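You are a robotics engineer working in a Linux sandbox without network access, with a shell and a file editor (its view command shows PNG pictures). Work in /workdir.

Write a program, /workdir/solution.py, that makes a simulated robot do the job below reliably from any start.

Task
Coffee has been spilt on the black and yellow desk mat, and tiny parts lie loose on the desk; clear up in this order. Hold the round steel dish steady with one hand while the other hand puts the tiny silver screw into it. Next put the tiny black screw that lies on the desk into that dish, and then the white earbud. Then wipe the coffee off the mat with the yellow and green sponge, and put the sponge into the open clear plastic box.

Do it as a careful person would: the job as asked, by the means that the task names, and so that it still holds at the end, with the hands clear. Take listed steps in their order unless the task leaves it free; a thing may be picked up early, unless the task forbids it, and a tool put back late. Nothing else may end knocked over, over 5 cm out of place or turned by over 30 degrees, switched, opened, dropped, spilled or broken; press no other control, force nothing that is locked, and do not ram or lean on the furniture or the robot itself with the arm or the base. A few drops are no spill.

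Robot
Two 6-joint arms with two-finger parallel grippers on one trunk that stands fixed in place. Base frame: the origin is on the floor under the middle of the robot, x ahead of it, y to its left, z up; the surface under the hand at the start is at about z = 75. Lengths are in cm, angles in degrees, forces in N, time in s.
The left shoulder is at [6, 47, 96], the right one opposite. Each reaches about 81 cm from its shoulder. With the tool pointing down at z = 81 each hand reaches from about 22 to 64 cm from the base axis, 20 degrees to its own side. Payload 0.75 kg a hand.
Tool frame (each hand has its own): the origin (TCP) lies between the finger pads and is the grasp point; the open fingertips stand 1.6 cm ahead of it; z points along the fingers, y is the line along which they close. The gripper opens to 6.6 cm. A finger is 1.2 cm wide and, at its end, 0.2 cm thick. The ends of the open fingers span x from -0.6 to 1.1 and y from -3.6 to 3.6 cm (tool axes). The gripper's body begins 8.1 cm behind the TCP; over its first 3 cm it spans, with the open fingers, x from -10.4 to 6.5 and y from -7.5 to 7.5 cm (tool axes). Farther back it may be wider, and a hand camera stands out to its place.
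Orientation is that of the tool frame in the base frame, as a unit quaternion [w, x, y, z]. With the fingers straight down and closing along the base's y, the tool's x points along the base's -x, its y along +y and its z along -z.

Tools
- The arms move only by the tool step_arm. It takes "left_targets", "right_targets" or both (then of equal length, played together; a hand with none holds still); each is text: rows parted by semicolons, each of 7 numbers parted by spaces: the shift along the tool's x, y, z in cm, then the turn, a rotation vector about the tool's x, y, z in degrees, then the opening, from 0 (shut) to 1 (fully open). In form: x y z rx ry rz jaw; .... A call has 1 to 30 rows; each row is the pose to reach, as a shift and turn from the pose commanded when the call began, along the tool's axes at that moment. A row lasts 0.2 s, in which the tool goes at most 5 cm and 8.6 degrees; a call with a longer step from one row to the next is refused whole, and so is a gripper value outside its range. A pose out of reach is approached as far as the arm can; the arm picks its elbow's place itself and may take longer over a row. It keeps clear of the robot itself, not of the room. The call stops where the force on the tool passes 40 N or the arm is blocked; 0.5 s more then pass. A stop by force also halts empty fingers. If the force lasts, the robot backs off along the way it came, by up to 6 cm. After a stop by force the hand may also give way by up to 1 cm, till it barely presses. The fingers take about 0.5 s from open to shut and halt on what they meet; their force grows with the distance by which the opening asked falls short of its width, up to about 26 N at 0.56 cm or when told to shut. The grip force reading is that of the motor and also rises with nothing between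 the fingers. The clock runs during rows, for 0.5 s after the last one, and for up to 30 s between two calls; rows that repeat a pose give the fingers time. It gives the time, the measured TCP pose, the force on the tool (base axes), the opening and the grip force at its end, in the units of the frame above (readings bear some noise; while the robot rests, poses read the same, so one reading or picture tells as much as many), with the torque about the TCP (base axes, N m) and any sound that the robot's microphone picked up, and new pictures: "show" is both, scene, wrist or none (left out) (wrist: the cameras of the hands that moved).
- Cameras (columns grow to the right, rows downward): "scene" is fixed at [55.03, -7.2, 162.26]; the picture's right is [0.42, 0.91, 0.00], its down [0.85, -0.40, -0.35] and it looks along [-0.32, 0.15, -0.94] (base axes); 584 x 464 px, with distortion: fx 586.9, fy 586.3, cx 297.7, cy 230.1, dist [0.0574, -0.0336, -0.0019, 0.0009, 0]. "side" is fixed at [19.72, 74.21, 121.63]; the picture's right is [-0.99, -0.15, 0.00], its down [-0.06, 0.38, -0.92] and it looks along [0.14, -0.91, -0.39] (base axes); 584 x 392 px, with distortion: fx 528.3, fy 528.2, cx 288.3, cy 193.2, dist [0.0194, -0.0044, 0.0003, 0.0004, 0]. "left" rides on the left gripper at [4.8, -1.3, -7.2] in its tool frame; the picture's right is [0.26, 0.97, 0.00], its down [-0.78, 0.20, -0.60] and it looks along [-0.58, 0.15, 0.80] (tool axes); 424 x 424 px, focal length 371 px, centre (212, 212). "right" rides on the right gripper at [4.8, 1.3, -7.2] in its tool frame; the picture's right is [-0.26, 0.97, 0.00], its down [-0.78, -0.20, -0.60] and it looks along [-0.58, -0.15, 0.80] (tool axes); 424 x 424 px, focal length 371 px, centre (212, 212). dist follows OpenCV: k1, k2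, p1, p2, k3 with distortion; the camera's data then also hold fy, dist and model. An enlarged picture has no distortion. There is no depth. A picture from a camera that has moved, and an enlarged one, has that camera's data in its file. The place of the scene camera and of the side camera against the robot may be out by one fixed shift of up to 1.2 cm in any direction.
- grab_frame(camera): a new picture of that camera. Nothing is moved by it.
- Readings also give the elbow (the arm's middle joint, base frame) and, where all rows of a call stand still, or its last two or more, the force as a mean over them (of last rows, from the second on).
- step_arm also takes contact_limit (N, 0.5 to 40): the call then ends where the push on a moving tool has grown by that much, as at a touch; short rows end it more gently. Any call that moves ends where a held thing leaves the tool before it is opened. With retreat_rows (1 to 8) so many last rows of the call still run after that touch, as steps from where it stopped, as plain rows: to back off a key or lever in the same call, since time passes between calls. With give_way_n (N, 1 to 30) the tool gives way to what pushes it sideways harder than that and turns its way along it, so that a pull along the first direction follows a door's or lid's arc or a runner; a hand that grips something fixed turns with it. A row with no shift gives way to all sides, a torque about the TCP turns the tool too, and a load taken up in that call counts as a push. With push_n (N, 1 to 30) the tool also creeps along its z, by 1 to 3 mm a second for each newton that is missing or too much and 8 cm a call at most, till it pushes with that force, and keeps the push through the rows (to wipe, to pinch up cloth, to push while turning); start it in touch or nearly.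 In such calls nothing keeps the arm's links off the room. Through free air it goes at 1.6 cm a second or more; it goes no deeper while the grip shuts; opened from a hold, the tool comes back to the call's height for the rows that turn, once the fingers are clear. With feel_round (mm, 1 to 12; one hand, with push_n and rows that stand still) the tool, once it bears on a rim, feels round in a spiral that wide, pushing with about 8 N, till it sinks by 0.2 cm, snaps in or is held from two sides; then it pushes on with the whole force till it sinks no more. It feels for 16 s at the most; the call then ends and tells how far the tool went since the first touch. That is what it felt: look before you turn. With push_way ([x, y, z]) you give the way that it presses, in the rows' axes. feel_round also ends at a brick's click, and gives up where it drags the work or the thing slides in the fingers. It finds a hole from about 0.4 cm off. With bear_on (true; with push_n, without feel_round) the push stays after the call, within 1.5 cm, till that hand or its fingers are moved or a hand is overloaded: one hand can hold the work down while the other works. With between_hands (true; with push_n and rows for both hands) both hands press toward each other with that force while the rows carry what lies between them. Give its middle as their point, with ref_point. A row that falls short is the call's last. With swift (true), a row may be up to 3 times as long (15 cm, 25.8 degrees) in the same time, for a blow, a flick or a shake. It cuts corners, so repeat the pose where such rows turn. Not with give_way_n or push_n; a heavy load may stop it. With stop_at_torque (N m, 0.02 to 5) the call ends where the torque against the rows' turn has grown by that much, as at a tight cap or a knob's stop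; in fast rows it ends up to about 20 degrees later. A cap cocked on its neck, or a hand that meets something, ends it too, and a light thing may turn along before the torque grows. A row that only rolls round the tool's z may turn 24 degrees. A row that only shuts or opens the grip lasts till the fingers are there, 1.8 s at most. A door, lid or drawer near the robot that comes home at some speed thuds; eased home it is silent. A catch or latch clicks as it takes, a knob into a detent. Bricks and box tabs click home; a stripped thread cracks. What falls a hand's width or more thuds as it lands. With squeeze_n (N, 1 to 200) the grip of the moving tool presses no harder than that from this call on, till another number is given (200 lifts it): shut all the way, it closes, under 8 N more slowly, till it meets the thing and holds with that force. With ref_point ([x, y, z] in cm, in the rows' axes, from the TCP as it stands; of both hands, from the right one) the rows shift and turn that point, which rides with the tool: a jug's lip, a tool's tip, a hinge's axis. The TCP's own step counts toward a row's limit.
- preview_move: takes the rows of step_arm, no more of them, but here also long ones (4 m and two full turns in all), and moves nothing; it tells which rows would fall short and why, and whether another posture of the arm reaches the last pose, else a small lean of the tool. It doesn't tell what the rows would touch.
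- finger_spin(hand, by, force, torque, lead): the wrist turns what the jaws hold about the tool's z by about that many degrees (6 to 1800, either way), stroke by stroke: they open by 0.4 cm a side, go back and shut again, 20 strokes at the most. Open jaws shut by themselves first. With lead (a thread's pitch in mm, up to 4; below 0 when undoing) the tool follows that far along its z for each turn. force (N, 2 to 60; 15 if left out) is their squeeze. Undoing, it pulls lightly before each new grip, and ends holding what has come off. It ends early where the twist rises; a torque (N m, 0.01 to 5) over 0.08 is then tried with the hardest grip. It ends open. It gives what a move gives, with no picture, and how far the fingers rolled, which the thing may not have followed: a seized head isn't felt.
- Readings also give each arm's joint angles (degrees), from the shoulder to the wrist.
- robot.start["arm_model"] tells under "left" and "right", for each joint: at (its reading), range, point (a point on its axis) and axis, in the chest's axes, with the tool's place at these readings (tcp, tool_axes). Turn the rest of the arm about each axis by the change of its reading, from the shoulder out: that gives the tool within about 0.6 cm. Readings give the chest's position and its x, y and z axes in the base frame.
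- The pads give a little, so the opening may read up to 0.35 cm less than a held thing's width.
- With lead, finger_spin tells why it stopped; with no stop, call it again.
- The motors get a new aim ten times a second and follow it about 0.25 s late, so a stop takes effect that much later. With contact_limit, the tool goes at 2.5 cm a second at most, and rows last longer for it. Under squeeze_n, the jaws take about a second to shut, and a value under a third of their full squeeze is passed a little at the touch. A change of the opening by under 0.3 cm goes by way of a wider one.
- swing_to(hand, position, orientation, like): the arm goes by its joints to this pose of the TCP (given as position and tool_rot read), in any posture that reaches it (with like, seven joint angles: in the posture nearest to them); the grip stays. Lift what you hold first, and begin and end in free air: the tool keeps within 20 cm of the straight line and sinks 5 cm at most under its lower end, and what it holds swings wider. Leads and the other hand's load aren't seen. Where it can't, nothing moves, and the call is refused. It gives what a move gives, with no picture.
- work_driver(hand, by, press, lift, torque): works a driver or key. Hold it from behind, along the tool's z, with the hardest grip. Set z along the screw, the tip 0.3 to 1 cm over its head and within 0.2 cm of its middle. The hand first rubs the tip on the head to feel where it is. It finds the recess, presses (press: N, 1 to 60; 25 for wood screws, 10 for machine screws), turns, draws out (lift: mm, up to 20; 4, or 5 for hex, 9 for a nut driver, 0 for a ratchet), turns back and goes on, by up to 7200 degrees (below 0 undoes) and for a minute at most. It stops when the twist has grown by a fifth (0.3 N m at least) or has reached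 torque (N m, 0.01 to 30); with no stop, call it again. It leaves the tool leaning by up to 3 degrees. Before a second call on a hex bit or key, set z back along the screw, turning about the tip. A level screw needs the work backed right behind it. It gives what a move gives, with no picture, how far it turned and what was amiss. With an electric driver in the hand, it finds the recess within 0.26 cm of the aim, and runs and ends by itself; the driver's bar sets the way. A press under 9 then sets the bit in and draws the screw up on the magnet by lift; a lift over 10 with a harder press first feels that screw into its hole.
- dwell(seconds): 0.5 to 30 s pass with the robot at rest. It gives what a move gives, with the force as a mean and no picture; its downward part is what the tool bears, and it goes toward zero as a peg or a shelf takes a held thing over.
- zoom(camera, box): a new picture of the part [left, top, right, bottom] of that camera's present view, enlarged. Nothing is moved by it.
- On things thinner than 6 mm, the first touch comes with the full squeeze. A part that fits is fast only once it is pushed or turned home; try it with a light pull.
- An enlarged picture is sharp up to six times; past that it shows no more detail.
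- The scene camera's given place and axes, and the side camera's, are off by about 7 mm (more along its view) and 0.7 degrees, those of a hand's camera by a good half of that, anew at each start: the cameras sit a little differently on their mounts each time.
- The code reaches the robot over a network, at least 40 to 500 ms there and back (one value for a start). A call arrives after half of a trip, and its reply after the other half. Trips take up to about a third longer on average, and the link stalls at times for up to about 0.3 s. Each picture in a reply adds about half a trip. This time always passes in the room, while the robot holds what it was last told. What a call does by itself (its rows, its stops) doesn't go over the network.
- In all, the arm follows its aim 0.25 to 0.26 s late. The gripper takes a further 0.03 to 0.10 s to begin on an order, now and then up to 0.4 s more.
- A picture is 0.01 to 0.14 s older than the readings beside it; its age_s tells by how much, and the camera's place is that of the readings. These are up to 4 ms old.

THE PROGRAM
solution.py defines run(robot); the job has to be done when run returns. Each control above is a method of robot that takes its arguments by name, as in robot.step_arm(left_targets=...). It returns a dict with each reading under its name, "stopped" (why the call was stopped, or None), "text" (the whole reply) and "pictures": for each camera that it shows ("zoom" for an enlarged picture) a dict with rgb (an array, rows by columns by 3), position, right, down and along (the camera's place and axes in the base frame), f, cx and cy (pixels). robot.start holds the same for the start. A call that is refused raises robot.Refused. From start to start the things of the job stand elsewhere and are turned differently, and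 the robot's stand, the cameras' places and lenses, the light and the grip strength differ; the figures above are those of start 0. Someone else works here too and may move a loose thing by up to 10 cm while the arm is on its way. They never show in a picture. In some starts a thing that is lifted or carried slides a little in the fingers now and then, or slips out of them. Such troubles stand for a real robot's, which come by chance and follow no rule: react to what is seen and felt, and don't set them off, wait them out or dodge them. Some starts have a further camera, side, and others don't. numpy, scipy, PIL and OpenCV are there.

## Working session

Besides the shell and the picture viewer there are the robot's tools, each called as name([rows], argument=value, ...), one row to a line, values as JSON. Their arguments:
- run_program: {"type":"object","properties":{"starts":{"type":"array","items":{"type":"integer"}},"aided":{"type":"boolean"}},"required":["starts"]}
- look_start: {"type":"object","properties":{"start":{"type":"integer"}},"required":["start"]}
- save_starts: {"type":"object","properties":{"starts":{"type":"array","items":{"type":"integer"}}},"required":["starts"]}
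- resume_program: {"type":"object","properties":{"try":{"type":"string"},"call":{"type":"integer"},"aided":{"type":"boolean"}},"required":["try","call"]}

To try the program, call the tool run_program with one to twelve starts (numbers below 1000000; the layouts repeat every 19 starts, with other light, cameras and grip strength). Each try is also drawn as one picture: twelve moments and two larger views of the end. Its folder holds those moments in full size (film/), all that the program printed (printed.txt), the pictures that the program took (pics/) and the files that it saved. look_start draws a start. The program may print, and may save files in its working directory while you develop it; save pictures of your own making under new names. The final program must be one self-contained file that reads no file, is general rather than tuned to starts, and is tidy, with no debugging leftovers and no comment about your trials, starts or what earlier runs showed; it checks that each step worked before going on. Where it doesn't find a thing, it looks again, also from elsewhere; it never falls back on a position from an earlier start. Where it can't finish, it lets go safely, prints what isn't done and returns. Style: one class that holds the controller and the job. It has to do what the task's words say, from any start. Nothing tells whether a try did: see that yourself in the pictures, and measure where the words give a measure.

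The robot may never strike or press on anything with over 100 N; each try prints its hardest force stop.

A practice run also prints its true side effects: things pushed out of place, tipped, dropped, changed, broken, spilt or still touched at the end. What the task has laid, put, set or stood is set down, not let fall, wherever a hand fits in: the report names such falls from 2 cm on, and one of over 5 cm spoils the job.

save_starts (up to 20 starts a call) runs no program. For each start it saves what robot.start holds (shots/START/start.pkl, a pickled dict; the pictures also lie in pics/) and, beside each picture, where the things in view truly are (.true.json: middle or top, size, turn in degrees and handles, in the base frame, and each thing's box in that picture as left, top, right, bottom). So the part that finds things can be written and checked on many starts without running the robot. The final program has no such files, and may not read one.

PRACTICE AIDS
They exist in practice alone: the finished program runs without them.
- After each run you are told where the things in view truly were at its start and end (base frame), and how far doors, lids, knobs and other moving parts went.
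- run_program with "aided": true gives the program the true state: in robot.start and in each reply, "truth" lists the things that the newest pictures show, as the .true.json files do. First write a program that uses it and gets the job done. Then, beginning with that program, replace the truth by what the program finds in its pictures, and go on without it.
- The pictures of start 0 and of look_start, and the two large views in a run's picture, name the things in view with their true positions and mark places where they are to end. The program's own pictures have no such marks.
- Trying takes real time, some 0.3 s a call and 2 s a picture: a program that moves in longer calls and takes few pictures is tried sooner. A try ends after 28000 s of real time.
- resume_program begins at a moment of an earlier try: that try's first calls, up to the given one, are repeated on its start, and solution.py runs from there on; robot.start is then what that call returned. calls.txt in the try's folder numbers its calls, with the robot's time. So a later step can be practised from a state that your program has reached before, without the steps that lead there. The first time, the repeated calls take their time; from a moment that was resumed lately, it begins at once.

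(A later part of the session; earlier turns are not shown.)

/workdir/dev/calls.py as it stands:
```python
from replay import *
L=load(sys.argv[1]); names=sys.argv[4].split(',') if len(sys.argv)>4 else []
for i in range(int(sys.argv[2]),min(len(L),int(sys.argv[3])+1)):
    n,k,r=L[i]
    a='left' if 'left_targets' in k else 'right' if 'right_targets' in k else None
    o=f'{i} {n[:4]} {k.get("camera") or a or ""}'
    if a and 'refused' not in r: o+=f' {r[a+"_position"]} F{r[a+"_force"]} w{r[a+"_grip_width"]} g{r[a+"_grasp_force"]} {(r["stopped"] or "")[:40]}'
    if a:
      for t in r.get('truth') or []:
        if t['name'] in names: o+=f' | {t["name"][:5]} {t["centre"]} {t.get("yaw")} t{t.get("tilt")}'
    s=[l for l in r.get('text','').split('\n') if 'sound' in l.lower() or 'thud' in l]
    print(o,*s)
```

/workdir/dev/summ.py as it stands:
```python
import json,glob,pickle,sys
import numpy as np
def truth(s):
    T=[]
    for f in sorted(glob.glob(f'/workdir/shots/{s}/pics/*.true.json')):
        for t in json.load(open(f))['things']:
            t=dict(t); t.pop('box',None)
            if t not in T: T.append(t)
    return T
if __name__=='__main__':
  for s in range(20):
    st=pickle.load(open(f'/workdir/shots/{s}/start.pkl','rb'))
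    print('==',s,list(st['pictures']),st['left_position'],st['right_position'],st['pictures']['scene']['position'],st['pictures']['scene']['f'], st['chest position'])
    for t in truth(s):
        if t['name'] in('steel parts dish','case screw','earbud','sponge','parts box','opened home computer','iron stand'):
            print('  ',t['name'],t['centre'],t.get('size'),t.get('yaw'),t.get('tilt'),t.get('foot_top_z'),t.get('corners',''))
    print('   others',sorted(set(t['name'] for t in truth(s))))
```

```bash
cd /workdir/dev; cat q1.py; cat mkres.py tail_state.py; ls
```

```text
from replay import *
from sol import *
from summ import truth
import time
def job(s):
    st=pickle.load(open(f'/workdir/shots/{s}/start.pkl','rb')); j=DeskJob(Fake([('start',{},st)]))
    T=truth(s); sc=[t for t in T if t['name']=='case screw']; T={t['name']:t for t in T}
    c=np.array(T['sponge']['corners'])[:,:2]; T['sponge']['yaw']=bearing(max([c[1]-c[0],c[2]-c[1]],key=length))
    for n,t,sh in (('dish',T['steel parts dish'],DISH),('box',T['parts box'],BOX),('sponge',T['sponge'],SPONGE),('earbud',T.get('earbud'),EARBUD),('silver screw',sc[0],SCREW),('black screw',sc[1],SCREW)):
        if t: j.things[n]=sighting(sh,t['centre'][:2],t['yaw']+180,1)
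    return j
if __name__=='__main__':
  import sol; sol.print=lambda *a:0
  np.set_printoptions(precision=0,suppress=True)
  for s in eval(sys.argv[1]):
    j=job(s); t0=time.time(); o=''
    for n in ('silver screw','black screw','earbud'):
        try:
            P=j.plan_stowing(n,n[0]=='s'); arm,pick,op,drop=P.arm,P.pick,P.opening,P.drop; p=j.things.pop(n); j.spots[n]=drop[:2]-j.things['dish'].place
            room=min(gap_to_thing(hand_at(pick,op),t) for t in j.things.values())
            o+=' | %s pr%s sk%.0f y%.0f o%.1f r%.1f dl%.0f c%.0f'%(arm.name[0],np.degrees(np.arcsin(axes_of(pick)[2,:2])),(pick[5]-p.yaw+90)%180-90,pick[5],op,room,length(drop[3:5]),P.cost)
        except Setback as e: o+=' | '+str(e)
    print(s,o,'%.0fs'%(time.time()-t0))
from replay import *
import base64,zlib,os
S={}
for a in sys.argv[1:]:
    run,call=a.split(':'); f=f'/workdir/cache/state_{run}_{call}.pkl'
    if not os.path.exists(f):
        L=load(run); m=module(run); J=[]; m.print=lambda *a:0
        init=m.DeskJob.__init__
        def i2(s,r): J.append(s); init(s,r)
        m.DeskJob.__init__=i2
        try: m.main(Fake(L,int(call)))
        except End as e: print('end',e)
        d=dict(vars(J[0])); key=tuple(np.round(L[int(call)][2].get('time_s',0),1) for _ in [0]); t=d['reading']['time_s']; d.pop('robot'); d.pop('reading'); d['scene'].rgb=np.zeros_like(d['scene'].rgb)
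        pickle.dump((t,d),open(f,'wb'))
    t,d=pickle.load(open(f,'rb')); S[t]=d; d['cams']={c:dict(p,rgb=np.zeros_like(p['rgb'])) for c,p in load(run)[0][2]['pictures'].items()}; print(a,t,list(d['things']))
open('tail_state.py','w').write(f'''
def resumed(robot):
    import base64,zlib
    S=pickle.loads(zlib.decompress(base64.b64decode({base64.b64encode(zlib.compress(pickle.dumps(S)))!r})))
    j=DeskJob.__new__(DeskJob); j.robot=robot; j.reading=robot.dwell(seconds=0.5); d=S[min(S,key=lambda t:abs(t-j.reading['time_s']+0.7))]
    vars(j).update(d)
    for a in j.arms:
        if abs(a.aim-j.motors(a)).max()>.06: a.aim=j.motors(a)
    return j
def tr(j,n): return [t for t in j.reading.get('truth',[]) if t['name']==n]
def snap(j,p,cam='side',r=45):
    if cam not in j.cams: return
    v=make_view(j.cams[cam]); u=project(v,np.array(p[:3],float)); h,w=v.rgb.shape[:2]
    u=np.clip(u,r,[w-r,h-r])
    j.robot.zoom(camera=cam,box=[int(x) for x in (*(u-r),*(u+r))])
''')

def resumed(robot):
    import base64,zlib
    S=pickle.loads(zlib.decompress(base64.b64decode(b'eJzs3HuU3WV9LvDciYCIChwURKwCQQuYAy1Xu7dBCTIQEPAGSJwkk8yEkAmZCQERDIarTkVhg4q3qpUCIohaCxbc8a6oLce7FS8IFBBErFe0lbMv7/MOYojtWWet/tHPZ7FCnsnsvX/v9/vMbzaIs27GpZ+b0ndma35z8cjbOi4/szVnYubY4qGVQ62JmeOnrxoaa0084ZiRk1etGFowePLQ2KrBxUOtS1q7H93qfub01csWtSa2W7nm5FWn77lw8ejqoT1PXrNifGRw9erB01sTWy5cPbR4dOXY+Oo1i8c7j5qY2fvM1sRmK5f0P+WS1sCUc1sHT13UOr91dGvOwNQjbp16xKHTBqaf3xrecmLmku4VdB84bc3c1oUX9D9n+sTU17QWLFhw2MMdvV8Gpoy3Fl04b92yLacAAAAAAAAAAAAAAAAAAAAAAAAAAAAAAAAAAAAAAAAAAAAAAAAAAAAAAAAAAAAAAAAAAAAAAAAAAAAAAAAAAAAAAAAAAAAAAAAAAAAAAAAAAAAAAAAAAAAAAAAAAAAAAAAAAAAAAAAAAAAAAAAAAAAAAAAAAAAAAAAAAAAAAAAAAAAAAAAAAAAAAAAAAAAAAAAAAAAAAAAAAAAAAAAAAAAAAAAAAAAAAAAAAAAAAAAAAAAAAAAAAAAAAAAAAAAAAAAAAAAAAAAAAAAAAAAAAAAAAAAAAAAAAAAAAAAAAAAAAAAAAAAAAAAAAAAAAAAAAAAAAAAAAAAAAAAAAAAAAAAAAAAAAAAAAAAAAAAAAAAAAAAAAAAAAAAAAAAAAAAAAAAAAAAAAAAAAAAAAAAAAAAAAAAAAAAAAAAAAAAAAAAAAAAAAAAAAAAAAAAAAAAAAAAAAAAAAAAAAAAAAAAAAAAAAAAAAAAAAAAAAAAAAAAAAAAAAAAAAAAAAAAAAAAAAAAAAAAAAAAAAAAAAAAAAAAAAAAAAAAAAAAAAAAAAAAAAAAAAAAAAAAAAAAAAAAAAAAAAAAAAAAAAAAAAAAAAAAAAAAAAAAAAAAAAAAAAAAAAAAAAAAAAAAAAAAAAAAAAAAAAAAAAAAAAAAAAAAAAAAAAAAAAAAAAAAAAAAAAAAAAAAAAAAAAAAAAAAAAAAAAAAAAAAAAAAAAAAAAAAAAAAAAAAAAAAAAAAAAAAAAAAAAAAAAAAAAAAAAAAAAAAAAAAAAAAAAAAAAAAAAAAAAAAAAAAAAAAAAAAAAAAAAAAAAAAAAAAAAAAAAAAAAAAAAAAAAAAAAAAAAAAAAAAAAAAAAAAAAAAAAAAAAAAAAAAAAAAAAAAAAAAAAAAAAAAAAAAAAAAA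AAAAAAAAAAAAAAAAAAAAAAAAAAAAAAAAAAAAAAAAAAAAAAAAAAAAAAAAAAAAAAAAAAAAAAAAAAAAAAAAAAAAAAAAAAAAAAAAAAAAAAAAAAAAAAAAAAAAAAAAAAAAAAAAAAAAAAAAAAAAAAAAAAAAwP8El/56av83rfHWoomZq1YMLh5qDW8xvNXAlHNbw1uf3zq6NWdg6sD0Tth2YtrS/VoXXtD/2PSJqQe1FixYcNjDHb1fBqZ0nuLCg7df9fHBHX74ySOb1135+z8/6bjDm9t/7Et7feeZi5q9V5gxeNrQ2MZeYGD6eX/0EsO7bOwFDm1MP+7EnQfubx9wxTvX3PHRrzdmLH/W8+e/+Rvtb568fOWH7vpe45bXfO2zVwze0Tj1J7t8+GfvuLP91UvPufSY957SfvJD1/ziJQff3b5q5MHtt3vornb/yEtHFw+u2MgVTeuE51548NZ7dw2sby7tOmR9/xizFg+tHF+9sUn9wcMuWd3s/f0jK8rpl4yMjW/kQTM74VkXHjznyOtaQxcs/mBj24nDfjxjn/e0P3vR3LV7PGNh++IvvfbQ9plHNLK1/pUvXjE0uPqPn+2IW6cecei0/jTXzH3ENJ+ykWnOW/dnM6ZMBQAAAAAAAAAAAAAAAAAAAAAAAAAAAAAAAAAAAAAAAAAAAAAAAAAAAAAAAAAAAAAAAAAAAAAAAAAAAAAAAAAAAAAAAAAAAAAAAAAAAAAAAAAAAAAAAAAAAAAAAAAAAAAAAAAAAAAAAAAAAAAAAAAAAAAAAAAAAAAAAAAAAAAAAAAAAAAAAAAAAAAAAAAAAAAAAAAAAAAAAAAAAAAAAAAAAAAAAAAAAAAAAAAAAAAAAAAAAAAAAAAAAAAAAAAAAAAAAAAAAAAAAAAAAAAAAAAAAAAAAAAAAAAAAAAAAAAAAAAAAAAAAAAAAAAAAAAAAAAAAAAAAAAAAAAAAAAAAAAAAAAAAAAAAID/jy790NFTelrjrUVrFk3MWDG0dLw1PHP3o1tntuZMzFg5ePJQa/jYiRljI0uGWgNTJ6YNdv54i+GtBqac2xre+vzW0a05A1MHZnXCcy88+LknfO+bux74rvsaC7Y6ea8LTri6cfqaM48Z2vaXjTefvXDkuB/+ZWPJnm//6Ipz/r3xkZOuvWfdG+9rdF91YsbgaSNjG3vSgenn9Z72TVM26sH2NredNbLDUfc0bvnkwodf9E93NvInj/XxNxx109+tWXRn+7IVd5614Kt3Ny66ftHrnvTOL7bfvPtWD76u8/m7fO/u7936lTsbN+732s+94qq92+//7ZKf73DKGY3jx88bfvKRZ7X3u2vZOW95+Kf9y565anRk5UaHUa97m2vn3/7qbbZvPv3c+158w1nzmydc9KlfzvnyS5uP/nj3wyc8/LJm96PXfn6X5rKlHVe8oDmn+4Dhhc3uh+e/Z9/m7r18QPPLXfu8qtk/1V81b9ip80S/+d/9j4+/qtl7+gee19z8W+9b9bzN9252H377YSc2e9c9e2x4dM2KJUOrN3Lp0/t73P6xLrD3BNPHF6/axGN7j/n+8/qH3bG8+I+P7z/2ceOjoysWDp42tLGFT8/gDv3hr95x4L88/NP2Mc9ZdNk2g0c3Fu7w7u9suetp7R88bupf/uaqFzduu+lDR322s4gf7LfZgeuPPqsxsXqbz1y652mNB67/973/fuCsxuXrf7DtezuP773mlos7JV49uHDVisHFQ5u48HOf9ab/GHjPk5tb3fT6Axbs/rv2s1/0r/tfdvsOG3pPskV5kj956Yfe/tAnnnPmrY1jPvf4VQd+4Z7296defOWSM3/U3vrYkccN3vdA40lTvrnlie1bGm/a6dI3zjj8043fXfjnhx/y0lWNF2y27e8/scMd7Y+c8o59t/jAvf2OzRpdunRsaFNfcd941c1bffJFF7cPvexde31y4WntsWe8/bClg8ONx531gYFbfnll4yPfOuP+7z1+sDGx7slzr7995/7TTh8cOXkTz9mc2OLozx3588a7z7vyxqG3/LSxx/In/cPtb3iwcd0W3z512kHfbI88eOe5P/nYg42/P+D89qtf/1D/OTcbXTW0cmTlstb8UsspEzOGR1csaS2YmD00OHb6wtMH17bmbzhkXf2zkze2jFxD/ykOKs91aP/vzVfkuR9lnw3l/jVz9ciy4ckb2PDLhq8afvlhD3cMv+KxX+wle2x252+e+JPGb5/6yl/98savNX568S4XX3x3blu7tk896b6Xr3/Xrxvvf/G5H7hm+k96Bx5+1f/DHaux2zfv//D5B97bftpu79jyudfeUe9Mj/Xxlae/8BsLLr6jceyGba9+z3b3Nv5hh68dccbu/9je4kVrru5+/tveMHVW9/M/cMGqt2+277Pb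a+99121P3/bM9onzXtmYveX69ktmvWN0VflCGF72n7lX9e41Z8/f0Pki3uncL03eq/Lx3Ap695z99uzfa659/oben19/YrN3y3nZgc3reh/fe8PbunY/sXl59+83Nsvn77bhV92b212vbJ7yvM5d6kPN/vPfvtuG3uPn928Xwyv/9C3q0dfVe9yax35c7x56ZbN/S3vCnP7r3f3y/uNes6mv7Octm/3ub3Rm+bO5J6979z8f3n7rPrs9afNbTm+v/qfPPn6HOw9rX7Bk7sTfdm5KV03/l9bhj1/fPv6Jh/z+mK+e3vjKtQ9958zN17d3/48nX3dGdrH+sa/wK4v2+vhvXrld850Hvu+u0bfc1zj2nAOvmfGEnXoVH379pq7wlN0e2G/kRbe2T5z7ytYld9zTnvPLm9pbL/lRe98jt/nHgX97oHHOtXftte6pt7Q/vOMPdt/tNZ9u//RXv37FtZcc07h527O/Pjzrjvbn/+aFl//bx/v3nuE3P/bXy9rx55zwvb++uPHEF3zxwReeu67xjItOOnH9P5zdvvf7X7xi5y9d3V694xl7PO/fT2rvsP7IC/f/7Tn9E7/1sZ/v/iuO+cW/PfGuxr1r9z1v29PuaOw+99S18+b+trF6fLfHP2Hn7zca15z/0ZV73934/BN3vOX+td/pX9+75+eLZPhvJr/eJ2YsGRkbbk3MWDU6tqn7y64rT/n7L1z0gubnT3zBmh222nXDFcef8eTb1h/TfNzYd9rXPeGbB+W+ktcoL9mc0fse+5WJWWtHlowPj7XmN67qNfzy+Y2f791zXmvNouH3zG+WO93we//TN7kNj3GTW1cuppk3aYOrTx5rvbJz3JcMXz00sfniwRUji1YPjg8taV0wMWPt6OiS3iym/fELT+u/8Na979E7fbZxTu+r/Gv9BR372J/f6L2TuKXRO/yXv97//Kse+/N7X1Tf+nTjoN7jvtr7/DUTs8aHO98gxnoX9+P6HnPm2PDgqqFHvOccG3n1UOe7yB63z792m1ffXn9zXmti1uLR1Ss7b1zmN5/W/1jnvcjoqk485nPdd0xLJ2aOd56q8+eNh/pLmZi5dLD7Jm1+48b+BzqredpjX3ZKseDE/3PKKa/euv+df3rvG1dz1tRLfr3XFcd2LrdzEZ3ra9z9xaNee/O3T+tdf+e9cW1jZ0HTF42eVg+0fNupnRYkbN8J85tl8/Obz+hf1nmt5U/t/cG03jmWLt+hl47tN2H5jt3UuLf/ucuf1kvvuuHF95270w2bPtApR3963iemvKi587VPufmiKbv2CrT8Wb3nfunQ0z+/xfGrlu/Se7Y7585/8PtfO2f5rt30iJPMGls1unLZ0CYP88wc5qn93+Qw9YL7hznmvP7RdvzDl9jU5W+3aMt3Xr/dwc2zXnfTvg/f+OxHXv5xL/vuoXtdv6Jc/v0X3/fP++/xuj++/KHB1YvWLNnk5c/I5c941OX/op9z+Yf8ly//xrvfusXV9xzW3GPw2U/9lw/236P0Lz+P719+c/o+Bzywx9qv9i5/+HGdoXe+ogdXty5pDW87MW3pfq0LL+g/9fThXRYsWNB7O9P7ZWBK5xkPnl3vUed1Pqtz6i0Wdd7pnrTz2OLVQ2s3dfR8lcxv3JFbVzn61/q5HP3of/0vH/1vf/KVV394abP5/mM2f9YDJ2z/yM0dsu3rHjj4eZfn6Gfv9dSrr76md/Tlh3cvsXvkff7EkWdc84kPtXPcLcdGVpw6tHpj513+su4zbuI6v3XD2z5229mN5gNPvnrpZb960iNW1Nzzx+9d+9LfP6c07Hd/ueywP7jO5Ys6vxw8Y/Ot3/iJciFrJmauGO1+1+ncmZc3up9ybPeXZZ1fhjp3iVWj491b38Rmi1esGR/v3KX6T3Nk92lmX/vthaceudPnGr2nmthsyeiaRd3b+WNfeH8JD742f+//48Lizj8vDG3k294Rs2cMTOu9SZi3rnNPOaP7nuvB5zcnZndvzwc0k6/86+6bosn8hSd132RN5nve0u3LZJ7xtO73kcm883u7t/3J3Nyt+2brgObmvYuc19zmF903ffvX/NzTu+/iJvNRv++ueDKvWt/9/jT5+Fxvcq43OdebnOtNzvUm53qTH329r7qm+x7zwJpfM7f7VTGZ3/qx7pvgA5uX995Lzmv+ZmX34PvXnPMm57zJOW9yzpuc8ybnvMk5b3LOm5zzJue8yTlvcs6bnPMmP/q8NxzY/f4+mb+9ofP3iybzL17YfXd+YPPZvbcbnc9f0r2P7F/zt+/tvv2YzJlfcuaXnPklZ37JmV9y5pec+SVnfsmZX3Lml5z5JWd+yZlfcuaXnPnVeZT51XmU+SU/en5bf6n79msyP/eo7j+FHdi8sfuye85rvuMH3X8Y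2r/mzDs5807OvJMz7+TMOznzTs68kzPv5Mw7OfNOzryTM+/kzDs5807OvJMz7+TMu86jzLvOo8w7OfNOzrzrPB4176O+0X2fe1Dz0N7b3HnNdcd1/6ly/5qzj+TsIzn7SM4+krOP5OwjOftIzj6Ss4/k7CM5+0jOPpKzj+TsIzn7SM4+krOP5OyjzqPso86j7CM5+0jOPuo8yj7qPB61jxW9fRzU/Hb3YYd3rq/35/vXnH0lZ1/J2Vdy9pWcfSVnX8nZV3L2lZx9JWdfydlXcvaVnH0lZ1/J2Vdy9lXnUfaVnH0lZ191HmVfdR5lX8nZV3L2VedR9lXnUfaV/Oh9XdDbx0HN4d6/rOlcf+/x+9WcfSZnn8nZZ3L2mZx9JmefydlncvaZnH0mZ5/J2Wdy9pmcfSZnn8nZZ3L2WedR9lnnUfaZnH0mZ591HmWfdR5ln8nZZ3L2WedR9lnnUfaZnH0mP3qfV/b2cVDz1901nDS5z+TsMzn7TM4+k7PP5OwzOftMzj6Ts8/k7DM5+0zOPpOzz+TsMzn7TM4+k7PPOo+yz+TsMzn7rPMo+6zzKPtMzj6Ts886j7LPOo+yz+TsMzn7rPMo+zyv9y9nJ/eZnH0mZ5/J2Wdy9pmcfSZnn8nZZ3L2mZx9JmefydlncvaZnH0mZ5/J2Wdy9lnnUfaZnH0mZ591HmWfdR5ln8nZZ3L2WedR9lnnUfaZnH0mZ591HmWf23XH9PrJ/SVnf8nZX3L2l5z9JWd/ydlfcvaXnP0lZ3/J2V9y9pec/SVnf8nZX3L2l5z9JWd/ydlfnUfZX51H2V9y9pec/dV5lP3VeZT9JWd/ydnfFb1/rzP5/TI5+0vO/pKzv+TsLzn7S87+krO/5OwvOftLzv6Ss7/k7C85+0rOvup5y76Ss6/k7Cs5+6rnL/uq5y/7Ss6+krOvev6yr3r+sq/k7Cv50fv6Qm/eBzX/ove/Uc1rPqv3/PvVnH0m5/6anP0mZ7/J2W9y9puc/SZnv8nZb3L2m5z9Jme/ydlvcvabnK/P5Ow7Ofuu8yj7rvMo+07OvpOz7zqPsu86j7Lv5Ow7Ofuu8yj7rvMo+07OvpOz7zqPcn+t83jU/u/s7eOg5me6l33DvOY1vevfr+Yv9K5/Mt/Tu/7JPPuQ7vVP5vQnOf1JTn+S05/k9Cc5/UlOf5LTn+T0Jzn9SU5/ktOf5PSnnr/0p56/9Cc5/UlOf5LTj+T0o5639KOet/QjOf1ITj/qeUs/6nlLP5LTj+T0o5639KOet/Qj+dH9mNKb90HNY3v/HdG85pt659uv5vQnOf1JTn+S05/k3I+S06fk9Ck5fUpOn5LTp+T0KTl9Sk6fktOn5PQpOX1KTp+S06c6j9KnOo/Sp+T0KTl9qvMo96M6j3I/Sk7f6vlLv+r5S7+S06/k9Kuev/Srnr/0Kzn9Sk6/6vlLv+r5S7+S06/k9OvO3v+825lv73z71Zy+JadvyelbcvqWnL4lp2/J6Vty+pacviWnb8npW3L6lpy+JadvyelbcvpW51H6lpy+JadvdR6lb3UepW/J6Vty+lbnUfpW51H6lpy+Jef+VudR+lfnUfqXnP4lp391HqV/dR6lf8npX3L6V+dR+lfnUfqXnP4lp39j3Yf9a+f1eufft+b0MTl9TE4fk9PH5PQxOX1MTh+T08fk9DE5fUxOH5PTx+T0MTl9TE4fk9PHOo/SxzqP0sfk9DE5fazzKH2s8yh9TE4fk9PHOo/SxzqP0sfk9DE5fazzKH2s8yh9TE4fk9PHOo/SxzqP0sfk9DE5fazzKH2s8yh9TE4fk9PHab3/qGxec5/ePPatOf1MTj+T08/k9DM5/UxOP5PTz+T0Mzn9TE4/k9PP5PQzOf1MTj+T08/k9DM5/azzKP2s8yj9TE4/k9PPOo/SzzqP0s/k9DM5/azzKP2s8yj9TE4/k9PPOo/SzzqP0s/k9DM5/azzKP2s8yj9TE4/k9PPOo/SzzqP0s/k9DM5/by4O+aZB9d+JqefyelncvqZnH4mp5/J6Wdy+pmcfiann8npZ3L6mZx+JqefyelncvqZnH4mp591HqWfdR6ln8npZ3L6WedR+lnnUfqZnH4mp591HqWfdR6ln8npZz1/6WM9f+ljcvqYnD7W85c+1vOXPianj8npYz1/6WM9f+ljcvqYnD7+We+/3Z3sY3L6mJw+JqePyeljcvqYnD4mp4/J6WNy+picPianj8npY3L6mJw+JqePyeljcvpY51H6WOdR+picPianj3UepY91HqWPyeljcvpY51H6WOdR+picPibnflnnUfpZ51H6mZx+JqefdR6ln3UepZ/J6Wdy+lnnUfqZnD5e3z3mMyf7l5z+Jad/yelfcvqXnP4lp3/J6V9y+pec/iWnf8np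X3L6l5z+Jad/yelfcvqXnP7VeZT+1XmU/iWnf8npX51H6V+dR+lfcvqXnP7VeZT+1XmU/iWnf8npX51H6V+dR+lfcvqXnP7VeZT+1XmU/iWnf8npX51H6V+dR7k/Jj+6j7k/Nnv/9eVkP5PTz+T0Mzn9TE4/k9PP5PQzOf1MTj+T08/k9DM5/UxOP5PTz+T0Mzn9TE4/k9PPOo/SzzqP0s/k9DM5/azzKP2s8yj9TE4/k9PPOo/SzzqP0s/k9DM5/aznL31MTh+T08d6/tLHev7Sx+T0MTl9rOcvfaznL31MTh+T08dbu5c5b7KPyeljcvqYnD4mp4/J6WNy+picPianj8npY3L6mJw+JqePyeljcvqYnD4mp4/J6WOdR+ljnUfpY3L6mJw+1nmUPtZ5lD4mp4/J6WOdR+ljnUfpY3L6mJw+1vOXPianj8npYz1/6WM9f+ljcvqYnD7W85c+1vOXPianj8np46t6/+ezyT4mp4/J6WNy+picPianj8npY3L6mJw+JqePyeljcvqYnD4mp4/J6WNy+picPianj3UepY91HqWPyeljcvpY51H6WOdR+picPianj3UepY91HqWPyeljcvpYz1/6mJw+JqeP9fylj/X8pY/J6WNy+ljPX/pYz1/6mJw+JqePP+0+zeBk/5LTv+T0Lzn9S07/ktO/5PQvOf1LTv+S07/k9C85/UtO/5LTv+T0Lzn9S07/6jxK/+o8Sv+S07/k9K/Oo/SvzqP0Lzn9S07/6jxK/+o8Sv+S07/k9K/Oo7x/rPMofUxOH5PTxzqP0sc6j9LH5PQxOX2s5y/9S07/zur+bdVk35LTt+T0LTl9S07fktO35PQtOX1LTt+S07fk9C05fUtO35LTt+T0LTl9S07f6jxK3+o8St+S07fk9K3Oo/StzqP0LTl9S07f6jxK3+o8St+S07fk9K2ev/QrOf1KTr/q+Uu/6vlLv5LTr+T0q56/3O/q+UvfktO3rbr/d5d1k31LTt+S07fk9C05fUtO35LTt+T0LTl9S07fktO35PQtOX1LTt+S07fk9C05favzKH2r8yh9S07fktO3Oo/StzqP0rfk9C05favzKH2r8yh9S07fktO3ev7St+T0LTl9q+cvfavnL31LTt+S07d6/tK3ev7St+T07V3dMV002a/k9Cs5/UpOv5LTr+T0Kzn9Sk6/ktOv5PQrOf1KTr+S06/k9Cs5/UpOv5LTrzqP0q/k9Cs5/arzKP2q8yj9Sk6/ktOvOo/SrzqP0q/k9Cs5/arnL/1KTr+S0696/tKvev7Sr+T0Kzn9qucv/arnL/3ao3vMd032KTl9Sk6fktOn5PQpOX1KTp+S06fk9Ck5fUpOn5LTp+T0KTl9Sk6fktOn5PSpzqP0KTl9Sk6f6jxKn+o8Sp+S06fk9KnOo/SpzqP0KTl9quct/UlOf5LTn3re0p963tKf5PQnOf2p5y39ual7WddO9iM5/UhOP5LTj+T0Izn9SE4/ktOP5PQjOf1ITj+S04/k9CM5/UhOP5LTj+T0Izn9SE4/6jxKP+o8Sj+S04/k9KPOo/QjOftOzr7r9Zd91+sv+07OvpOz78O7a7t5cp/J2Wdy9pmcfSZnn8nZZ3L2mZx9JmefydlncvaZnH0mZ5/J2Wdy9pmcfSZnn8nZZ51H2WedR9lnfb0y//p6Zf7Jmf9t3TF9eXK+yZlvcuabnPkmZ77JmW9y5puc+SZnvsmZb3Lmm5z5Jme+yZlvcuabnPkmZ74ndS/ztsnzJ+f8yTl/cs6fnPMn5/zJOX9yzp+c8yfn/Mk5X3LO99vuw+6bvJ7kXE9yric519P/+XlrR1YN9X482NjQ+KLBxSeNtQamTMxYPHjyWPm5MIuHVg71fjt71ejYyPjI6MrH+Olt/4mfknHhwdv3fgLV247s/wSqNx7e7P0Eqr9YVK6m/OCwjT3/8sumTpnSeYIDnnnYGev3ur99zQe7P63h+/WHdPV/iuGS0bWPcX15/Af+6mXHX9/+euPD7/zp331u4I7G+2/+5P/a9Zi7+z+lbubgitGVyzb9BO98Yvch32zvMuvsSw9+w53txQ8cN++v7rmr/wRTl7bmN9cP9P7V/cS0xad10uq3J53eSSs+XdLSblp/SLcLS3s/L2lj555ZX3bOkde1hi5Y/MHGthOH/XjGPu9pf/aiuWv3eMbC9sVfeu2h7TOP+MM5zDx5dMnQitbErNWDS0YGO7+ZObhsaGH3ByVdevasZ31vrx0mpq9etmgjP6Li1qlHHDptYPr5vXWumfuIdT5lI+uct27ZllMAAAAAAAAAAAAAAAAAAAAAAAAAAAAAAAAAAAAAAAAAAAAAAAAAAAAAAAAAAAAAAAAAAAAAAAAAAAAAAAAAAAAAAAAAAAAAAAAA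AAAAAAAAAAAAAAAAAAAAAAAAAAAAAAAAAAAAAAAAAAAAAAAAAAAAAAAAAAAAAAAAAAAAAAAAAAAAAAAAAAAAAAAAAAAAAAAAAAAAAAAAAAAAAAAAAAAAAAAAAAAAAAAAAAAAAAAAAAAAAAAAAAAAAAAAAAAAAAAAAAAAAAAAAAAAAAAAAAAAAAAAAAAAAAAAAAAAAAAAAAAAAAAAAAAAAAAAAAAAAAAAAAAAAAAAAAAAAAAAAAAAAAAAAAAAAAAAAAAAAAAAAAAAAAAAAAAAAAAAAAAAAAAAAAAAAAAAAAAAAAAAAAAAAAAAAAAAAAAAAAAAAAAAAAAAAAAAAAAAAAAAAAAAAAAAAAAAAAAAAAAAAAAAAAAAAAAAAAAAAAAAAAAAAAAAAAAAAAAAAAAAAAAAAAAAAAAAAAAAAAAAAAAAAAAAAAAAAAAAAAAAAAAAAAAAAAAAAAAAAAAAAAAAAAAAAAAAAAAAAAAAAAAAAAAAAAAAAAAAAAAAAAAAAAAAAAAAAAAAAAAAAAAAAAAAAAAAAAAAAAAAAAAAAAAAAAAAAAAAAAAAAAAAAAAAAAAAAAAAAAAAAAAAAAAAAAAAAAAAAAAAAAAAAAAAAAAAAAAAAAAAAAAAAAAAAAAAAAAAAAAAAAAAAAAAAAAAAAAAAAAAAAAAAAAAAAAAAAAAAAAAAAAAAAAAAAAAAAAAAAAAAAAAAAAAAAAAAAAAAAAAAAAAAAAAAAAAAAAAAAAAAAAAAAAAAAAAAAAAAAAAAAAAAAAAAAAAAAAAAAAAAAAAAAAAAAAAAAAAAAAAAAAAAAAAAAAAAAAAAAAAAAAAAAAAAAAAAAAAAAAAAAAAAAAAAAAAAAAAAAAAAAAAAAAAAAAAAAAAAAAAAAAAAAAAAAAAAAAAAAAAAAAAAAAAAAAAAAAAAAAAAAAAAAAAAAAAAAAAAAAAAAAAAAAA4H+CS9dO7f+mNd5atGZi5uqRZcPjrTNbcyZmrxodGxkfGV3ZGt5ieKuBKee2hrc+v3V0a87A1IHp57aWX9Z54IUHb3/Rp34554SLDmr+qvPrp9bssmFp18eOa3afL0+3ySeY+b6LD5h6xK2NN6y4+3dX/eyBxsr3Tb1p5pPOafeeYMaS0bV/4gL6j7un8YMfbnHJVa/7YvuUa97w3eEpdzT6FzC4YnTlsk0/wRtnPbjdoUf9qLHb3NnX7HjcZ9ov3/+jXzj1E/f2LmD5dZ3Pmd9cu3fPxLTFp7XmN5ev602sk05/RJo5uGxo4VhrfuN94zctP+uh7y6/ufPQP3rhI67s/jUw/fzW8s90X37ehgNm//dsHgAAAAAAAAAAAAAAAAAAAAAAAAAAAAAAAAAAAAAAAAAAAAAAAAAAAAAAAAAAAAAAAAAAAAAAAAAAAAAAAAAAAAAAAAAAAAAAAAAAAAAAAAAAAAAAAAAAAAAAAAAAAAAAAAAAAAAAAAAAAAAAAAAAAAAAAAAAAAAAAAAAAAAAAAAAAAAAAAAAAAAAAAAAAAAAAAAAAAAAAAAAAAAAAAAAAAAAAAAAAAAAAAAAAAAAAAAAAAAAAAAAAAAAAAAAAAAAAAAAAAAAAAAAAAAAAAAAAAAAAAAAAAAAAAAAAAAAAAAAAAAAAAAAAAAAAAAAAAAAAAAAAAAAAAAAAAAAAAAAAAAAAAAAAAAAAAAAAAAAAAAAAAAAAAAAAAAAAAAAAAAAAAAAAAAAAAAAAAAAAAAAAAAAAAAAAAAAAAAAAAAAAAAAAAAAAAAAAAAAAAAAAAAAAAAAAAAAAAAAAAAAAAAAAAAAAAAAAAAAAAAAAAAAAAAAAAAAAAAAAAAAAAAAAAAAAAAAAAAAAAAAAAAAAAAAAAAAAAAAAAAAAAAAAAAAAAAAAAAAAAAAAAAAAAAAAAAAAAAAAAAAAAAAAAAAAAAAAAAAAAAAAAAAAAAAAAAAAAAAAAAAAAAAAAAAAAAAAAAAAAAAAAAAAAAAAAAAAAAAAAAAAAAAAAAAAAAAAAAAAAAAAAAAAAAAAAAAgP+xLj11av83rfHWojUTM1YMLR1vndmaMzF71ejYyPjI6MrW8BbDWw1MObc1vPX5raNbcwamDkw/t7X8ss7jLjx4+8vf1vGU/ZuH3v7qba79/Nzm7idc9Klf3vDKZvfpJmauHlk2PL7pJ9ht7uxrdjzu1vbnP37DX8968IHGdx86a/lN4+sbvSeYsWR07Z+4gMbLjr++ff89jT/7j1+t+eE7vti4bXjK6Nkz7ug/fubgitGVyzb9BNstP+LnbzzmR40Nx+/8/J8t/kzjw3uufN/Um+5td59g+XWdz5nfXLt3z8S0xae15jeXr+sNrJNOf0SaObhsaOFYa37jjTe8+L5zd7ph+c2dh/7RCx9xZfevgennt5Z/pvvy8zYcMPu/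Z/EAAAAAAAAAAAAAAAAAAAAAAAAAAAAAAAAAAAAAAAAAAAAAAAAAAAAAAAAAAAAAAAAAAAAAAAAAAAAAAAAAAAAAAAAAAAAAAAAAAAAAAAAAAAAAAAAAAAAAAAAAAAAAAAAAAAAAAAAAAAAAAAAAAAAAAAAAAAAAAAAAAAAAAAAAAAAAAAAAAAAAAAAAAAAAAAAAAAAAAAAAAAAAAAAAAAAAAAAAAAAAAAAAAAAAAAAAAAAAAAAAAAAAAAAAAAAAAAAAAAAAAAAAAAAAAAAAAAAAAAAAAAAAAAAAAAAAAAAAAAAAAAAAAAAAAAAAAAAAAAAAAAAAAAAAAAAAAAAAAAAAAAAAAAAAAAAAAAAAAAAAAAAAAAAAAAAAAAAAAAAAAAAAAAAAAAAAAAAAAAAAAAAAAAAAAAAAAAAAAAAAAAAAAAAAAAAAAAAAAAAAAAAAAAAAAAAAAAAAAAAAAAAAAAAAAAAAAAAAAAAAAAAAAAAAAAAAAAAAAAAAAAAAAAAAAAAAAAAAAAAAAAAAAAAAAAAAAAAAAAAAAAAAAAAAAAAAAAAAAAAAAP+3XboJiSIO4wDc6m5UQnWwKIiOIUUflHgIYbc8bCR2SDoZxJofu4u5tbtSCYEFosEShaOhQRDRoUvR3VgPHU2oQ9Ch6BOiAg9B3qJZNSEKu0XQ81zmfZmZ3/vOnwEAAAAAAAAAAAAAAAAAAAAAAAAAAAAAAAAAAAAAAAAAAAAAAAAAAAAAAAAAAAAAAAAAAAAAAAAAAAAAAAAAAAAAAAAAAAAAAAAAAAAAAAAAAAAAAAAAAAAAAAAAAAAAAAAAAADgvzX6PrJQBMWgva8ULWQ6OoMLQV1p1elcIVPM5HqDdE16bfOKwSC9fig4GtQ1R5qrB4PsWPje5aZNE+OhzQcS89fx1qnae8nX/bVtiUpcKZbPdKeLywc0Hnly7fi32fjWjdmWL1dG4j8Wmw+IduTO/mGBDaXDH6P1Z+JtD8qfbzZOlyfHrq7rb5gtLyyQ6sn1di8fMDP89OWrmpHy3LvUrWf1s0tBlYDs/fCZZGLgUldFqerkuSCZyEenQ4/D7nzYpbct3uuqdAMXK8cwES6eKfzuw2NLc+s+ZHd8vf5iJL6793ZkMpYvp/Ye27P97r74zqYtn9407P/5IGKnch2dPUFpZT7VkUmFRSzV3XmiECTjN+68bZ2beZ59GKb+Mq9lONJyqKq5eijIPqpMPTjVv+bv/2MAAAAAAAAAAAAAAAAAAAAAAAAAAAAAAAAAAAAAAAAAAAAAAAAAAAAAAAAAAAAAAAAAAAAAAAAAAAAAAAAAAAAAAAAAAAAAAAAAAAAAAAAAAAAAAAAAAAAAAAAAAAAAAAAAAAAAAAAAAAAAAAAAAAAAAAAAAAAAAAAAAAAAAAAAAAAAAAAAAAAAAAAAAAAAAAAAAAAAAAAAAAAAAAAAAAAAAAAAAAAAAAAAAAAAAAAAAAAAAAAAAAAAAAAAAAAAAAAAAAAAAAAAAAAAAAAAAAAAAAAAAAAAAAAAAAAAAAAAAAAAAAAAAAAAAAAAAAAAAAAAAAAAAAAAAAAAAAAAAAAAAAAAAAAAAAAAAAAAAAAAAAAAAAAAAAAAAAAAAAAAAAAAAAAAAAAAAAAAAAAAAAAAAAAAAAAAAAAAAAAAAAAAAAAAAAAAAAAAAAAAAAAAAAAAAAAAAAAAAAAAAAAAAAAAAAAAAAAAAAAAAAAAAAAAAAAAAAAAAAAAAAAAAAAAAAAAAAAAAAAAAAAAAAAAAAAAAAAAAAAAAAAAAAAAAAAAAAAAAAAAAAAAAAAAAAAAAAAAAAAAAAAAAAAAAAAAAAAAAAAAAAAAAAAAAAAAAAAAAAAAAAAAAAAAAAAAAAAAAAAAAAAAAAAAAAAAAAAAAAAAAAAAAAAAAAAAAAAAAAAAAAAAAAAAAAAAAAAAAAAAAAAAAAAAAAAAAAAAAAAAAAAAAAAAAAAAAAAAAAAAAAAAAAAAAAAAAAAAAAAAAAAAAAAAAAAAAAAAAAAAAAAAAAAAAAAAAAAAAAAAAAAAAAAAAAAAAAAAAAAAAAAAAAAAAAAAAAAAAAAAAAAAAAAAAAAAAAAAAAAAAAAAAAAAAAAAAAAAAAAAAAAAAPwTRlcvFkExaO/r6yvs+g7B8rqW')))
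    j=DeskJob.__new__(DeskJob); j.robot=robot; j.reading=robot.dwell(seconds=0.5); d=S[min(S,key=lambda t:abs(t-j.reading['time_s']+0.7))]
    vars(j).update(d)
    for a in j.arms:
        if abs(a.aim-j.motors(a)).max()>.06: a.aim=j.motors(a)
    return j
def tr(j,n): return [t for t in j.reading.get('truth',[]) if t['name']==n]
def snap(j,p,cam='side',r=45):
    if cam not in j.cams: return
    v=make_view(j.cams[cam]); u=project(v,np.array(p[:3],float)); h,w=v.rgb.shape[:2]
    u=np.clip(u,r,[w-r,h-r])
    j.robot.zoom(camera=cam,box=[int(x) for x in (*(u-r),*(u+r))])
base.py
build.py
cache.py
cache2.py
calls.py
d1.py
d10.py
d11.py
d12.py
d13.py
d2.py
d3.py
d4.py
d5.py
d6.py
d7.py
d8.py
d9.py
dv.py
e1.py
ed.py
g1.py
g2.py
geo.py
kin.py
lay.py
mkres.py
mont.py
mv.py
o.sh
p1.py
p2.py
p3.py
p4.py
p5.py
p6.py
p7.py
pics.py
q1.py
q2.py
q3.py
q4.py
reg.py
reg0.pkl
reg12.pkl
reg5.pkl
reg7.pkl
replay.py
sl.py
sol.py
st.py
summ.py
t1.py
t2.py
t3.py
t4.py
t5.py
t6.py
t7.py
t8.py
t9.py
tail_desc.py
tail_job.py
tail_log.py
tail_state.py
tail_survey.py
tail_x1.py
tail_x2.py
tail_x3.py
tail_x4.py
tail_x5.py
tail_x6.py
tail_x7.py
```

```bash
cd /workdir/dev; python3 q1.py 'range(19)' | cut -c1-200; python3 calls.py 031_start124 60 131 'sponge' | awk -F'|' '{split($1,a," "); if ($2!="" && $2!=p) {print a[1],a[3],$2; p=$2}}'
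```

```text
0  | l pr[-9. -6.] sk0 y-10 o2.0 r0.8 dl29 c3 | r pr[ 6. 20.] sk20 y-5 o2.0 r0.7 dl0 c6 | r pr[-3.  3.] sk68 y40 o4.4 r1.1 dl0 c0 5s
1  | l pr[-9.  0.] sk0 y-65 o2.0 r1.7 dl40 c3 | l pr[0. 0.] sk0 y-78 o2.0 r2.1 dl41 c4 | r pr[0. 0.] sk85 y40 o4.4 r4.0 dl0 c0 2s
2  | l pr[0. 0.] sk0 y-114 o2.0 r1.4 dl29 c2 | l pr[ 7. -3.] sk10 y68 o2.0 r0.1 dl7 c3 | r pr[0. 0.] sk24 y60 o4.4 r1.6 dl0 c0 4s
3  | l pr[-5. -1.] sk0 y-30 o2.0 r0.2 dl35 c2 | l pr[-9.  2.] sk0 y-38 o2.0 r0.7 dl0 c1 | r pr[0. 0.] sk-21 y40 o4.4 r2.3 dl0 c0 3s
4  | l pr[-11.  -6.] sk0 y11 o2.0 r0.6 dl28 c4 | r pr[-9. -3.] sk0 y43 o2.0 r2.4 dl0 c1 | r pr[0. 0.] sk-19 y40 o4.4 r8.2 dl0 c0 4s
5  | l pr[0. 0.] sk0 y31 o2.0 r1.5 dl35 c3 | l pr[-8. -2.] sk-10 y14 o2.0 r0.7 dl29 c3 | r pr[0. 0.] sk18 y40 o4.4 r3.9 dl7 c1 2s
6  | l pr[0. 0.] sk0 y-133 o2.0 r2.0 dl29 c3 | r pr[-11.  -0.] sk0 y46 o2.0 r2.3 dl0 c1 | r pr[0. 0.] sk-45 y60 o4.4 r1.8 dl0 c0 3s
7  | l pr[0. 0.] sk0 y-45 o2.0 r0.6 dl30 c2 | r pr[-5. -3.] sk0 y81 o2.0 r3.4 dl0 c1 | r pr[0. 0.] sk11 y40 o4.4 r6.6 dl0 c0 2s
8  | l pr[-3. -3.] sk0 y-51 o2.0 r2.9 dl29 c2 | l pr[-14.  -9.] sk20 y-11 o2.0 r0.5 dl7 c5 | r pr[0. 0.] sk-77 y40 o4.4 r2.9 dl0 c0 4s
9  | l pr[-7.  6.] sk0 y-106 o2.0 r0.8 dl28 c3 | l pr[0. 0.] sk-20 y-103 o2.0 r0.7 dl7 c2 | r pr[0. 0.] sk-45 y40 o4.4 r2.6 dl0 c0 2s
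10  | l pr[7. 4.] sk-30 y-60 o2.0 r-0.5 dl30 c6 | l pr[-16.   1.] sk0 y-5 o2.0 r1.0 dl7 c2 | r pr[0. 0.] sk-41 y40 o4.4 r2.7 dl0 c0 4s
11  | l pr[0. 0.] sk0 y-98 o2.0 r0.5 dl31 c2 | l pr[  0. -16.] sk10 y0 o1.3 r0.5 dl7 c5 | r pr[0. 0.] sk-66 y40 o4.4 r3.1 dl0 c0 3s
12  | l pr[-3. -3.] sk0 y-40 o2.0 r0.8 dl29 c2 | l pr[0. 0.] sk0 y-11 o2.0 r1.7 dl7 c1 | r pr[0. 0.] sk-20 y40 o4.4 r4.9 dl10 c1 3s
13  | l pr[0. 0.] sk0 y-121 o2.0 r1.0 dl29 c3 | l pr[0. 0.] sk0 y-4 o2.0 r2.1 dl7 c1 | r pr[0. 0.] sk-25 y40 o4.4 r9.9 dl0 c0 2s
14  | l pr[-4.  1.] sk0 y-18 o2.0 r1.9 dl35 c2 | l pr[0. 0.] sk0 y-9 o2.0 r1.9 dl20 c1 | r pr[0. 0.] sk-66 y40 o4.4 r3.6 dl0 c0 5s
15  | l pr[-8.  3.] sk0 y7 o1.3 r-0.3 dl29 c4 | l pr[ -1. -12.] sk10 y-6 o1.3 r-0.1 dl7 c4 | r pr[0. 0.] sk68 y40 o4.4 r12.4 dl10 c1 2s
16  | l pr[0. 0.] sk0 y-83 o2.0 r4.0 dl29 c2 | l pr[-3.  2.] sk0 y-33 o2.0 r0.8 dl7 c1 | r pr[0. 0.] sk37 y40 o4.4 r4.6 dl0 c0 3s
17  | l pr[-30.   2.] sk10 y-27 o2.0 r0.8 dl35 c7 | r pr[-9. -7.] sk10 y86 o2.0 r1.0 dl0 c2 | r pr[0. 0.] sk-52 y40 o4.4 r12.9 dl0 c0 4s
18  | l pr[0. 0.] sk0 y-43 o2.0 r0.1 dl29 c2 | l pr[-7. -5.] sk-20 y8 o2.0 r0.9 dl7 c2 | r pr[0. 0.] sk81 y40 o4.4 r4.2 dl0 c0 3s
60 right  spong [36.2, 13.1, 76.6] None tNone
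71 left  spong [36.2, 12.9, 77.1] None tNone
73 left  spong [36.7, 15.3, 76.7] None tNone
```

```bash
cd /workdir/dev; wc -c tail_x*.py; cat tail_x7.py | cut -c1-220; cat ed.py; ls ../runs | tr '\n' ' '
```

```text
 1052 tail_x1.py
 2192 tail_x2.py
 1949 tail_x3.py
 1889 tail_x4.py
 2321 tail_x5.py
  516 tail_x6.py
 2347 tail_x7.py
12266 total
def main(robot):
    j=resumed(robot); a=j.left; home=np.array([41.,-32.]); rng=np.random.default_rng(2)
    def near(p): return min(tr(j,'case screw'),key=lambda t:length(t['centre'][:2]-np.array(p[:2])))
    j.grip(a,0.,free=False); print(j.width(a),near([31,-4]))
    p=j.pose(a); j.move(a,backed_to(p,78)); j.grip(j.right,2.6); j.right.hold=None; j.park(j.right)
    p=within_reach(a,shifted(p,x=1.5,y=-8)); j.move(a,backed_to(p,78)); j.descend(a,p); j.grip(a,2.0); j.park(a)
    a=j.right
    def put():
        p=np.r_[home,DESK+.3,0,0,rng.uniform(10,80)]; j.move(a,at_height(j.pose(a),max(j.pose(a)[2],78)),at_height(p,max(j.pose(a)[2],78))); j.descend(a,shifted(p,z=-.2)); j.grip(a,2.0)
    def trial(at,pitch,err,mode,skew=0,roll=0):
        j.move(a,np.r_[at,HOVER,0,0,45]); T=near(at); yaw=aligned(45,T['yaw']+skew); h=T['yaw']+180
        j.move(a,np.r_[T['centre'][:2],HOVER,0,0,yaw],opening=2.0)
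        s=screws_in(j.hand_view(a),around(T['centre'],4))
        if not s: print('unseen',T); s=[sighting(SCREW,np.add(T['centre'][:2],[.2,0]),h,1)]
        s=s[0]; p=np.r_[s.place+.5*heading(s.yaw)+err*heading(yaw+90),DESK+.3,pitch*heading(yaw)+roll*heading(yaw+90),yaw]
        u=a.shoulder[:2]-p[:2]; p[:2]+=.2*u/length(u)
        p[:3]+=.3*axes_of(p)[:,2]; p=resting_on(p,2.0,DESK)
        j.descend(a,shifted(p,z=-PRELOAD)); t0=j.reading['time_s']
        def rel():
            N=near(at); d=np.array(N['centre'][:2])-T['centre'][:2]; return 'ax%.1f lat%.1f dy%.0f t%d'%(d@heading(s.yaw),d@heading(yaw+90),(N['yaw']-T['yaw']+180)%360-180,N['tilt']-T['tilt'])
        o=''
        if mode=='old': j.move(a,resting_on(p,.6,DESK-PRELOAD),opening=.9,free=False); o=rel(); j.grip(a,0.,free=False)
        if mode=='ramp': j.pinch(a,p[2]-resting_on(p,.3,DESK)[2])
        if mode=='fast': j.grip(a,0.,free=False)
        t1=j.reading['time_s']-t0; w=j.width(a); o+=' | '+rel(); j.move(a,shifted(p,z=3),speed=1)
        print(mode,skew,roll,err,'fwd' if heading(yaw)@heading(s.yaw)>0 else 'rear',w,j.width(a),'t%.1f'%t1,o)
        if j.width(a)>.06: put()
    j.hover(a,np.r_[33,-13,DESK,0,0,45]); trial(np.array([33,-13]),0,0,'ramp')
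    for skew,roll,err,mode in product((45,-45,30),(-13,13),(-.35,.2),('ramp','fast')):
      try: trial(home,0,err,mode,skew,roll)
      except Setback as e: print('setback',str(e)[:60]); j.grip(a,2.0)
def edit(p,*pairs):
    p='/workdir/src/'+p; s=open(p).read()
    for a,b in pairs:
        assert s.count(a)==1,(p,a,s.count(a)); s=s.replace(a,b)
    open(p,'w').write(s)
def between(p,a,b,new):
    p='/workdir/src/'+p; s=open(p).read(); i=s.index(a); k=s.index(b,i) if b else len(s); open(p,'w').write(s[:i]+new+s[k:])
002_start0 003_start0 003_start12 003_start5 003_start7 004_start3 005_start3 006_start1 007_start19 007_start20 007_start21 007_start22 007_start23 007_start24 007_start25 007_start26 007_start27 007_start28 008_start0 008_start1 008_start3 009_start0 010_start0 011_start0 012_start1 012_start10 012_start15 012_start17 012_start18 012_start2 012_start4 012_start7 013_start2 014_start2 015_start2 016_start2 017_start10 018_start10 019_start10 020_start0 020_start10 020_start17 020_start7 025_start111 025_start118 025_start133 025_start139 025_start145 025_start159 025_start176 025_start178 026_start118 027_start118 028_start118 029_start118 030_start118 031_start103 031_start104 031_start105 031_start106 031_start108 031_start109 031_start110 031_start117 031_start124 031_start145 
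```

```bash
cd /workdir/dev; cat > l2.py <<'EOF'
from q1 import *
np.set_printoptions(precision=0,suppress=True)
for s in (4,6,7,13,17):
    print(s,[(t['name'][:10],np.round(t['centre'][:2]).astype(int).tolist()) for t in truth(s) if t['centre'][1]<8])
EOF
python3 l2.py; ls ../shots/7 ../shots/7/pics 2>/dev/null | head -20
```

```text
../shots/7:
pics
start.pkl

../shots/7/pics:
000_left.json
000_left.png
000_left.true.json
000_right.json
000_right.png
000_right.true.json
000_scene.json
000_scene.png
000_scene.true.json
000_side.json
000_side.png
000_side.true.jsonTraceback (most recent call last):
  File "/workdir/dev/l2.py", line 4, in <module>
    print(s,[(t['name'][:10],np.round(t['centre'][:2]).astype(int).tolist()) for t in truth(s) if t['centre'][1]<8])
                                                                                                  ~^^^^^^^^^^
KeyError: 'centre'
```

```bash
cd /workdir/dev; python3 -c "
import cv2,numpy as np
ims=[cv2.imread(f'/workdir/shots/{s}/pics/000_scene.png') for s in (4,6,7,13)]
ims=[cv2.resize(i,(584,464)) for i in ims]
cv2.imwrite('/workdir/view/a.png',np.vstack([np.hstack(ims[:2]),np.hstack(ims[2:])]))"; sed -i "s/if t\['centre'\]/if 'centre' in t and t['centre']/" l2.py; python3 l2.py
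```

```text
4 [('steel part', [41, -4]), ('case screw', [31, -5]), ('case screw', [33, 6]), ('earbud', [53, -21]), ('soldering ', [62, -8])]
6 [('steel part', [39, -8]), ('case screw', [39, 7]), ('case screw', [32, 8]), ('earbud', [38, -20]), ('soldering ', [62, -8]), ('circuit bo', [61, -23]), ('iron stand', [62, -8]), ('circuit bo', [61, -32])]
7 [('steel part', [44, -10]), ('case screw', [38, 8]), ('case screw', [35, 5]), ('earbud', [35, -26]), ('soldering ', [62, -8]), ('iron stand', [62, -8]), ('circuit bo', [61, -23]), ('soldering ', [69, 5]), ('circuit bo', [61, -32]), ('temperatur', [69, 7])]
13 [('steel part', [41, -4]), ('case screw', [32, 6]), ('earbud', [35, -27]), ('soldering ', [62, -8]), ('circuit bo', [61, -23]), ('iron stand', [62, -8]), ('circuit bo', [61, -32])]
17 [('steel part', [46, -9]), ('case screw', [36, -10]), ('case screw', [44, 2]), ('earbud', [49, -35]), ('parts box', [55, 6])]
```

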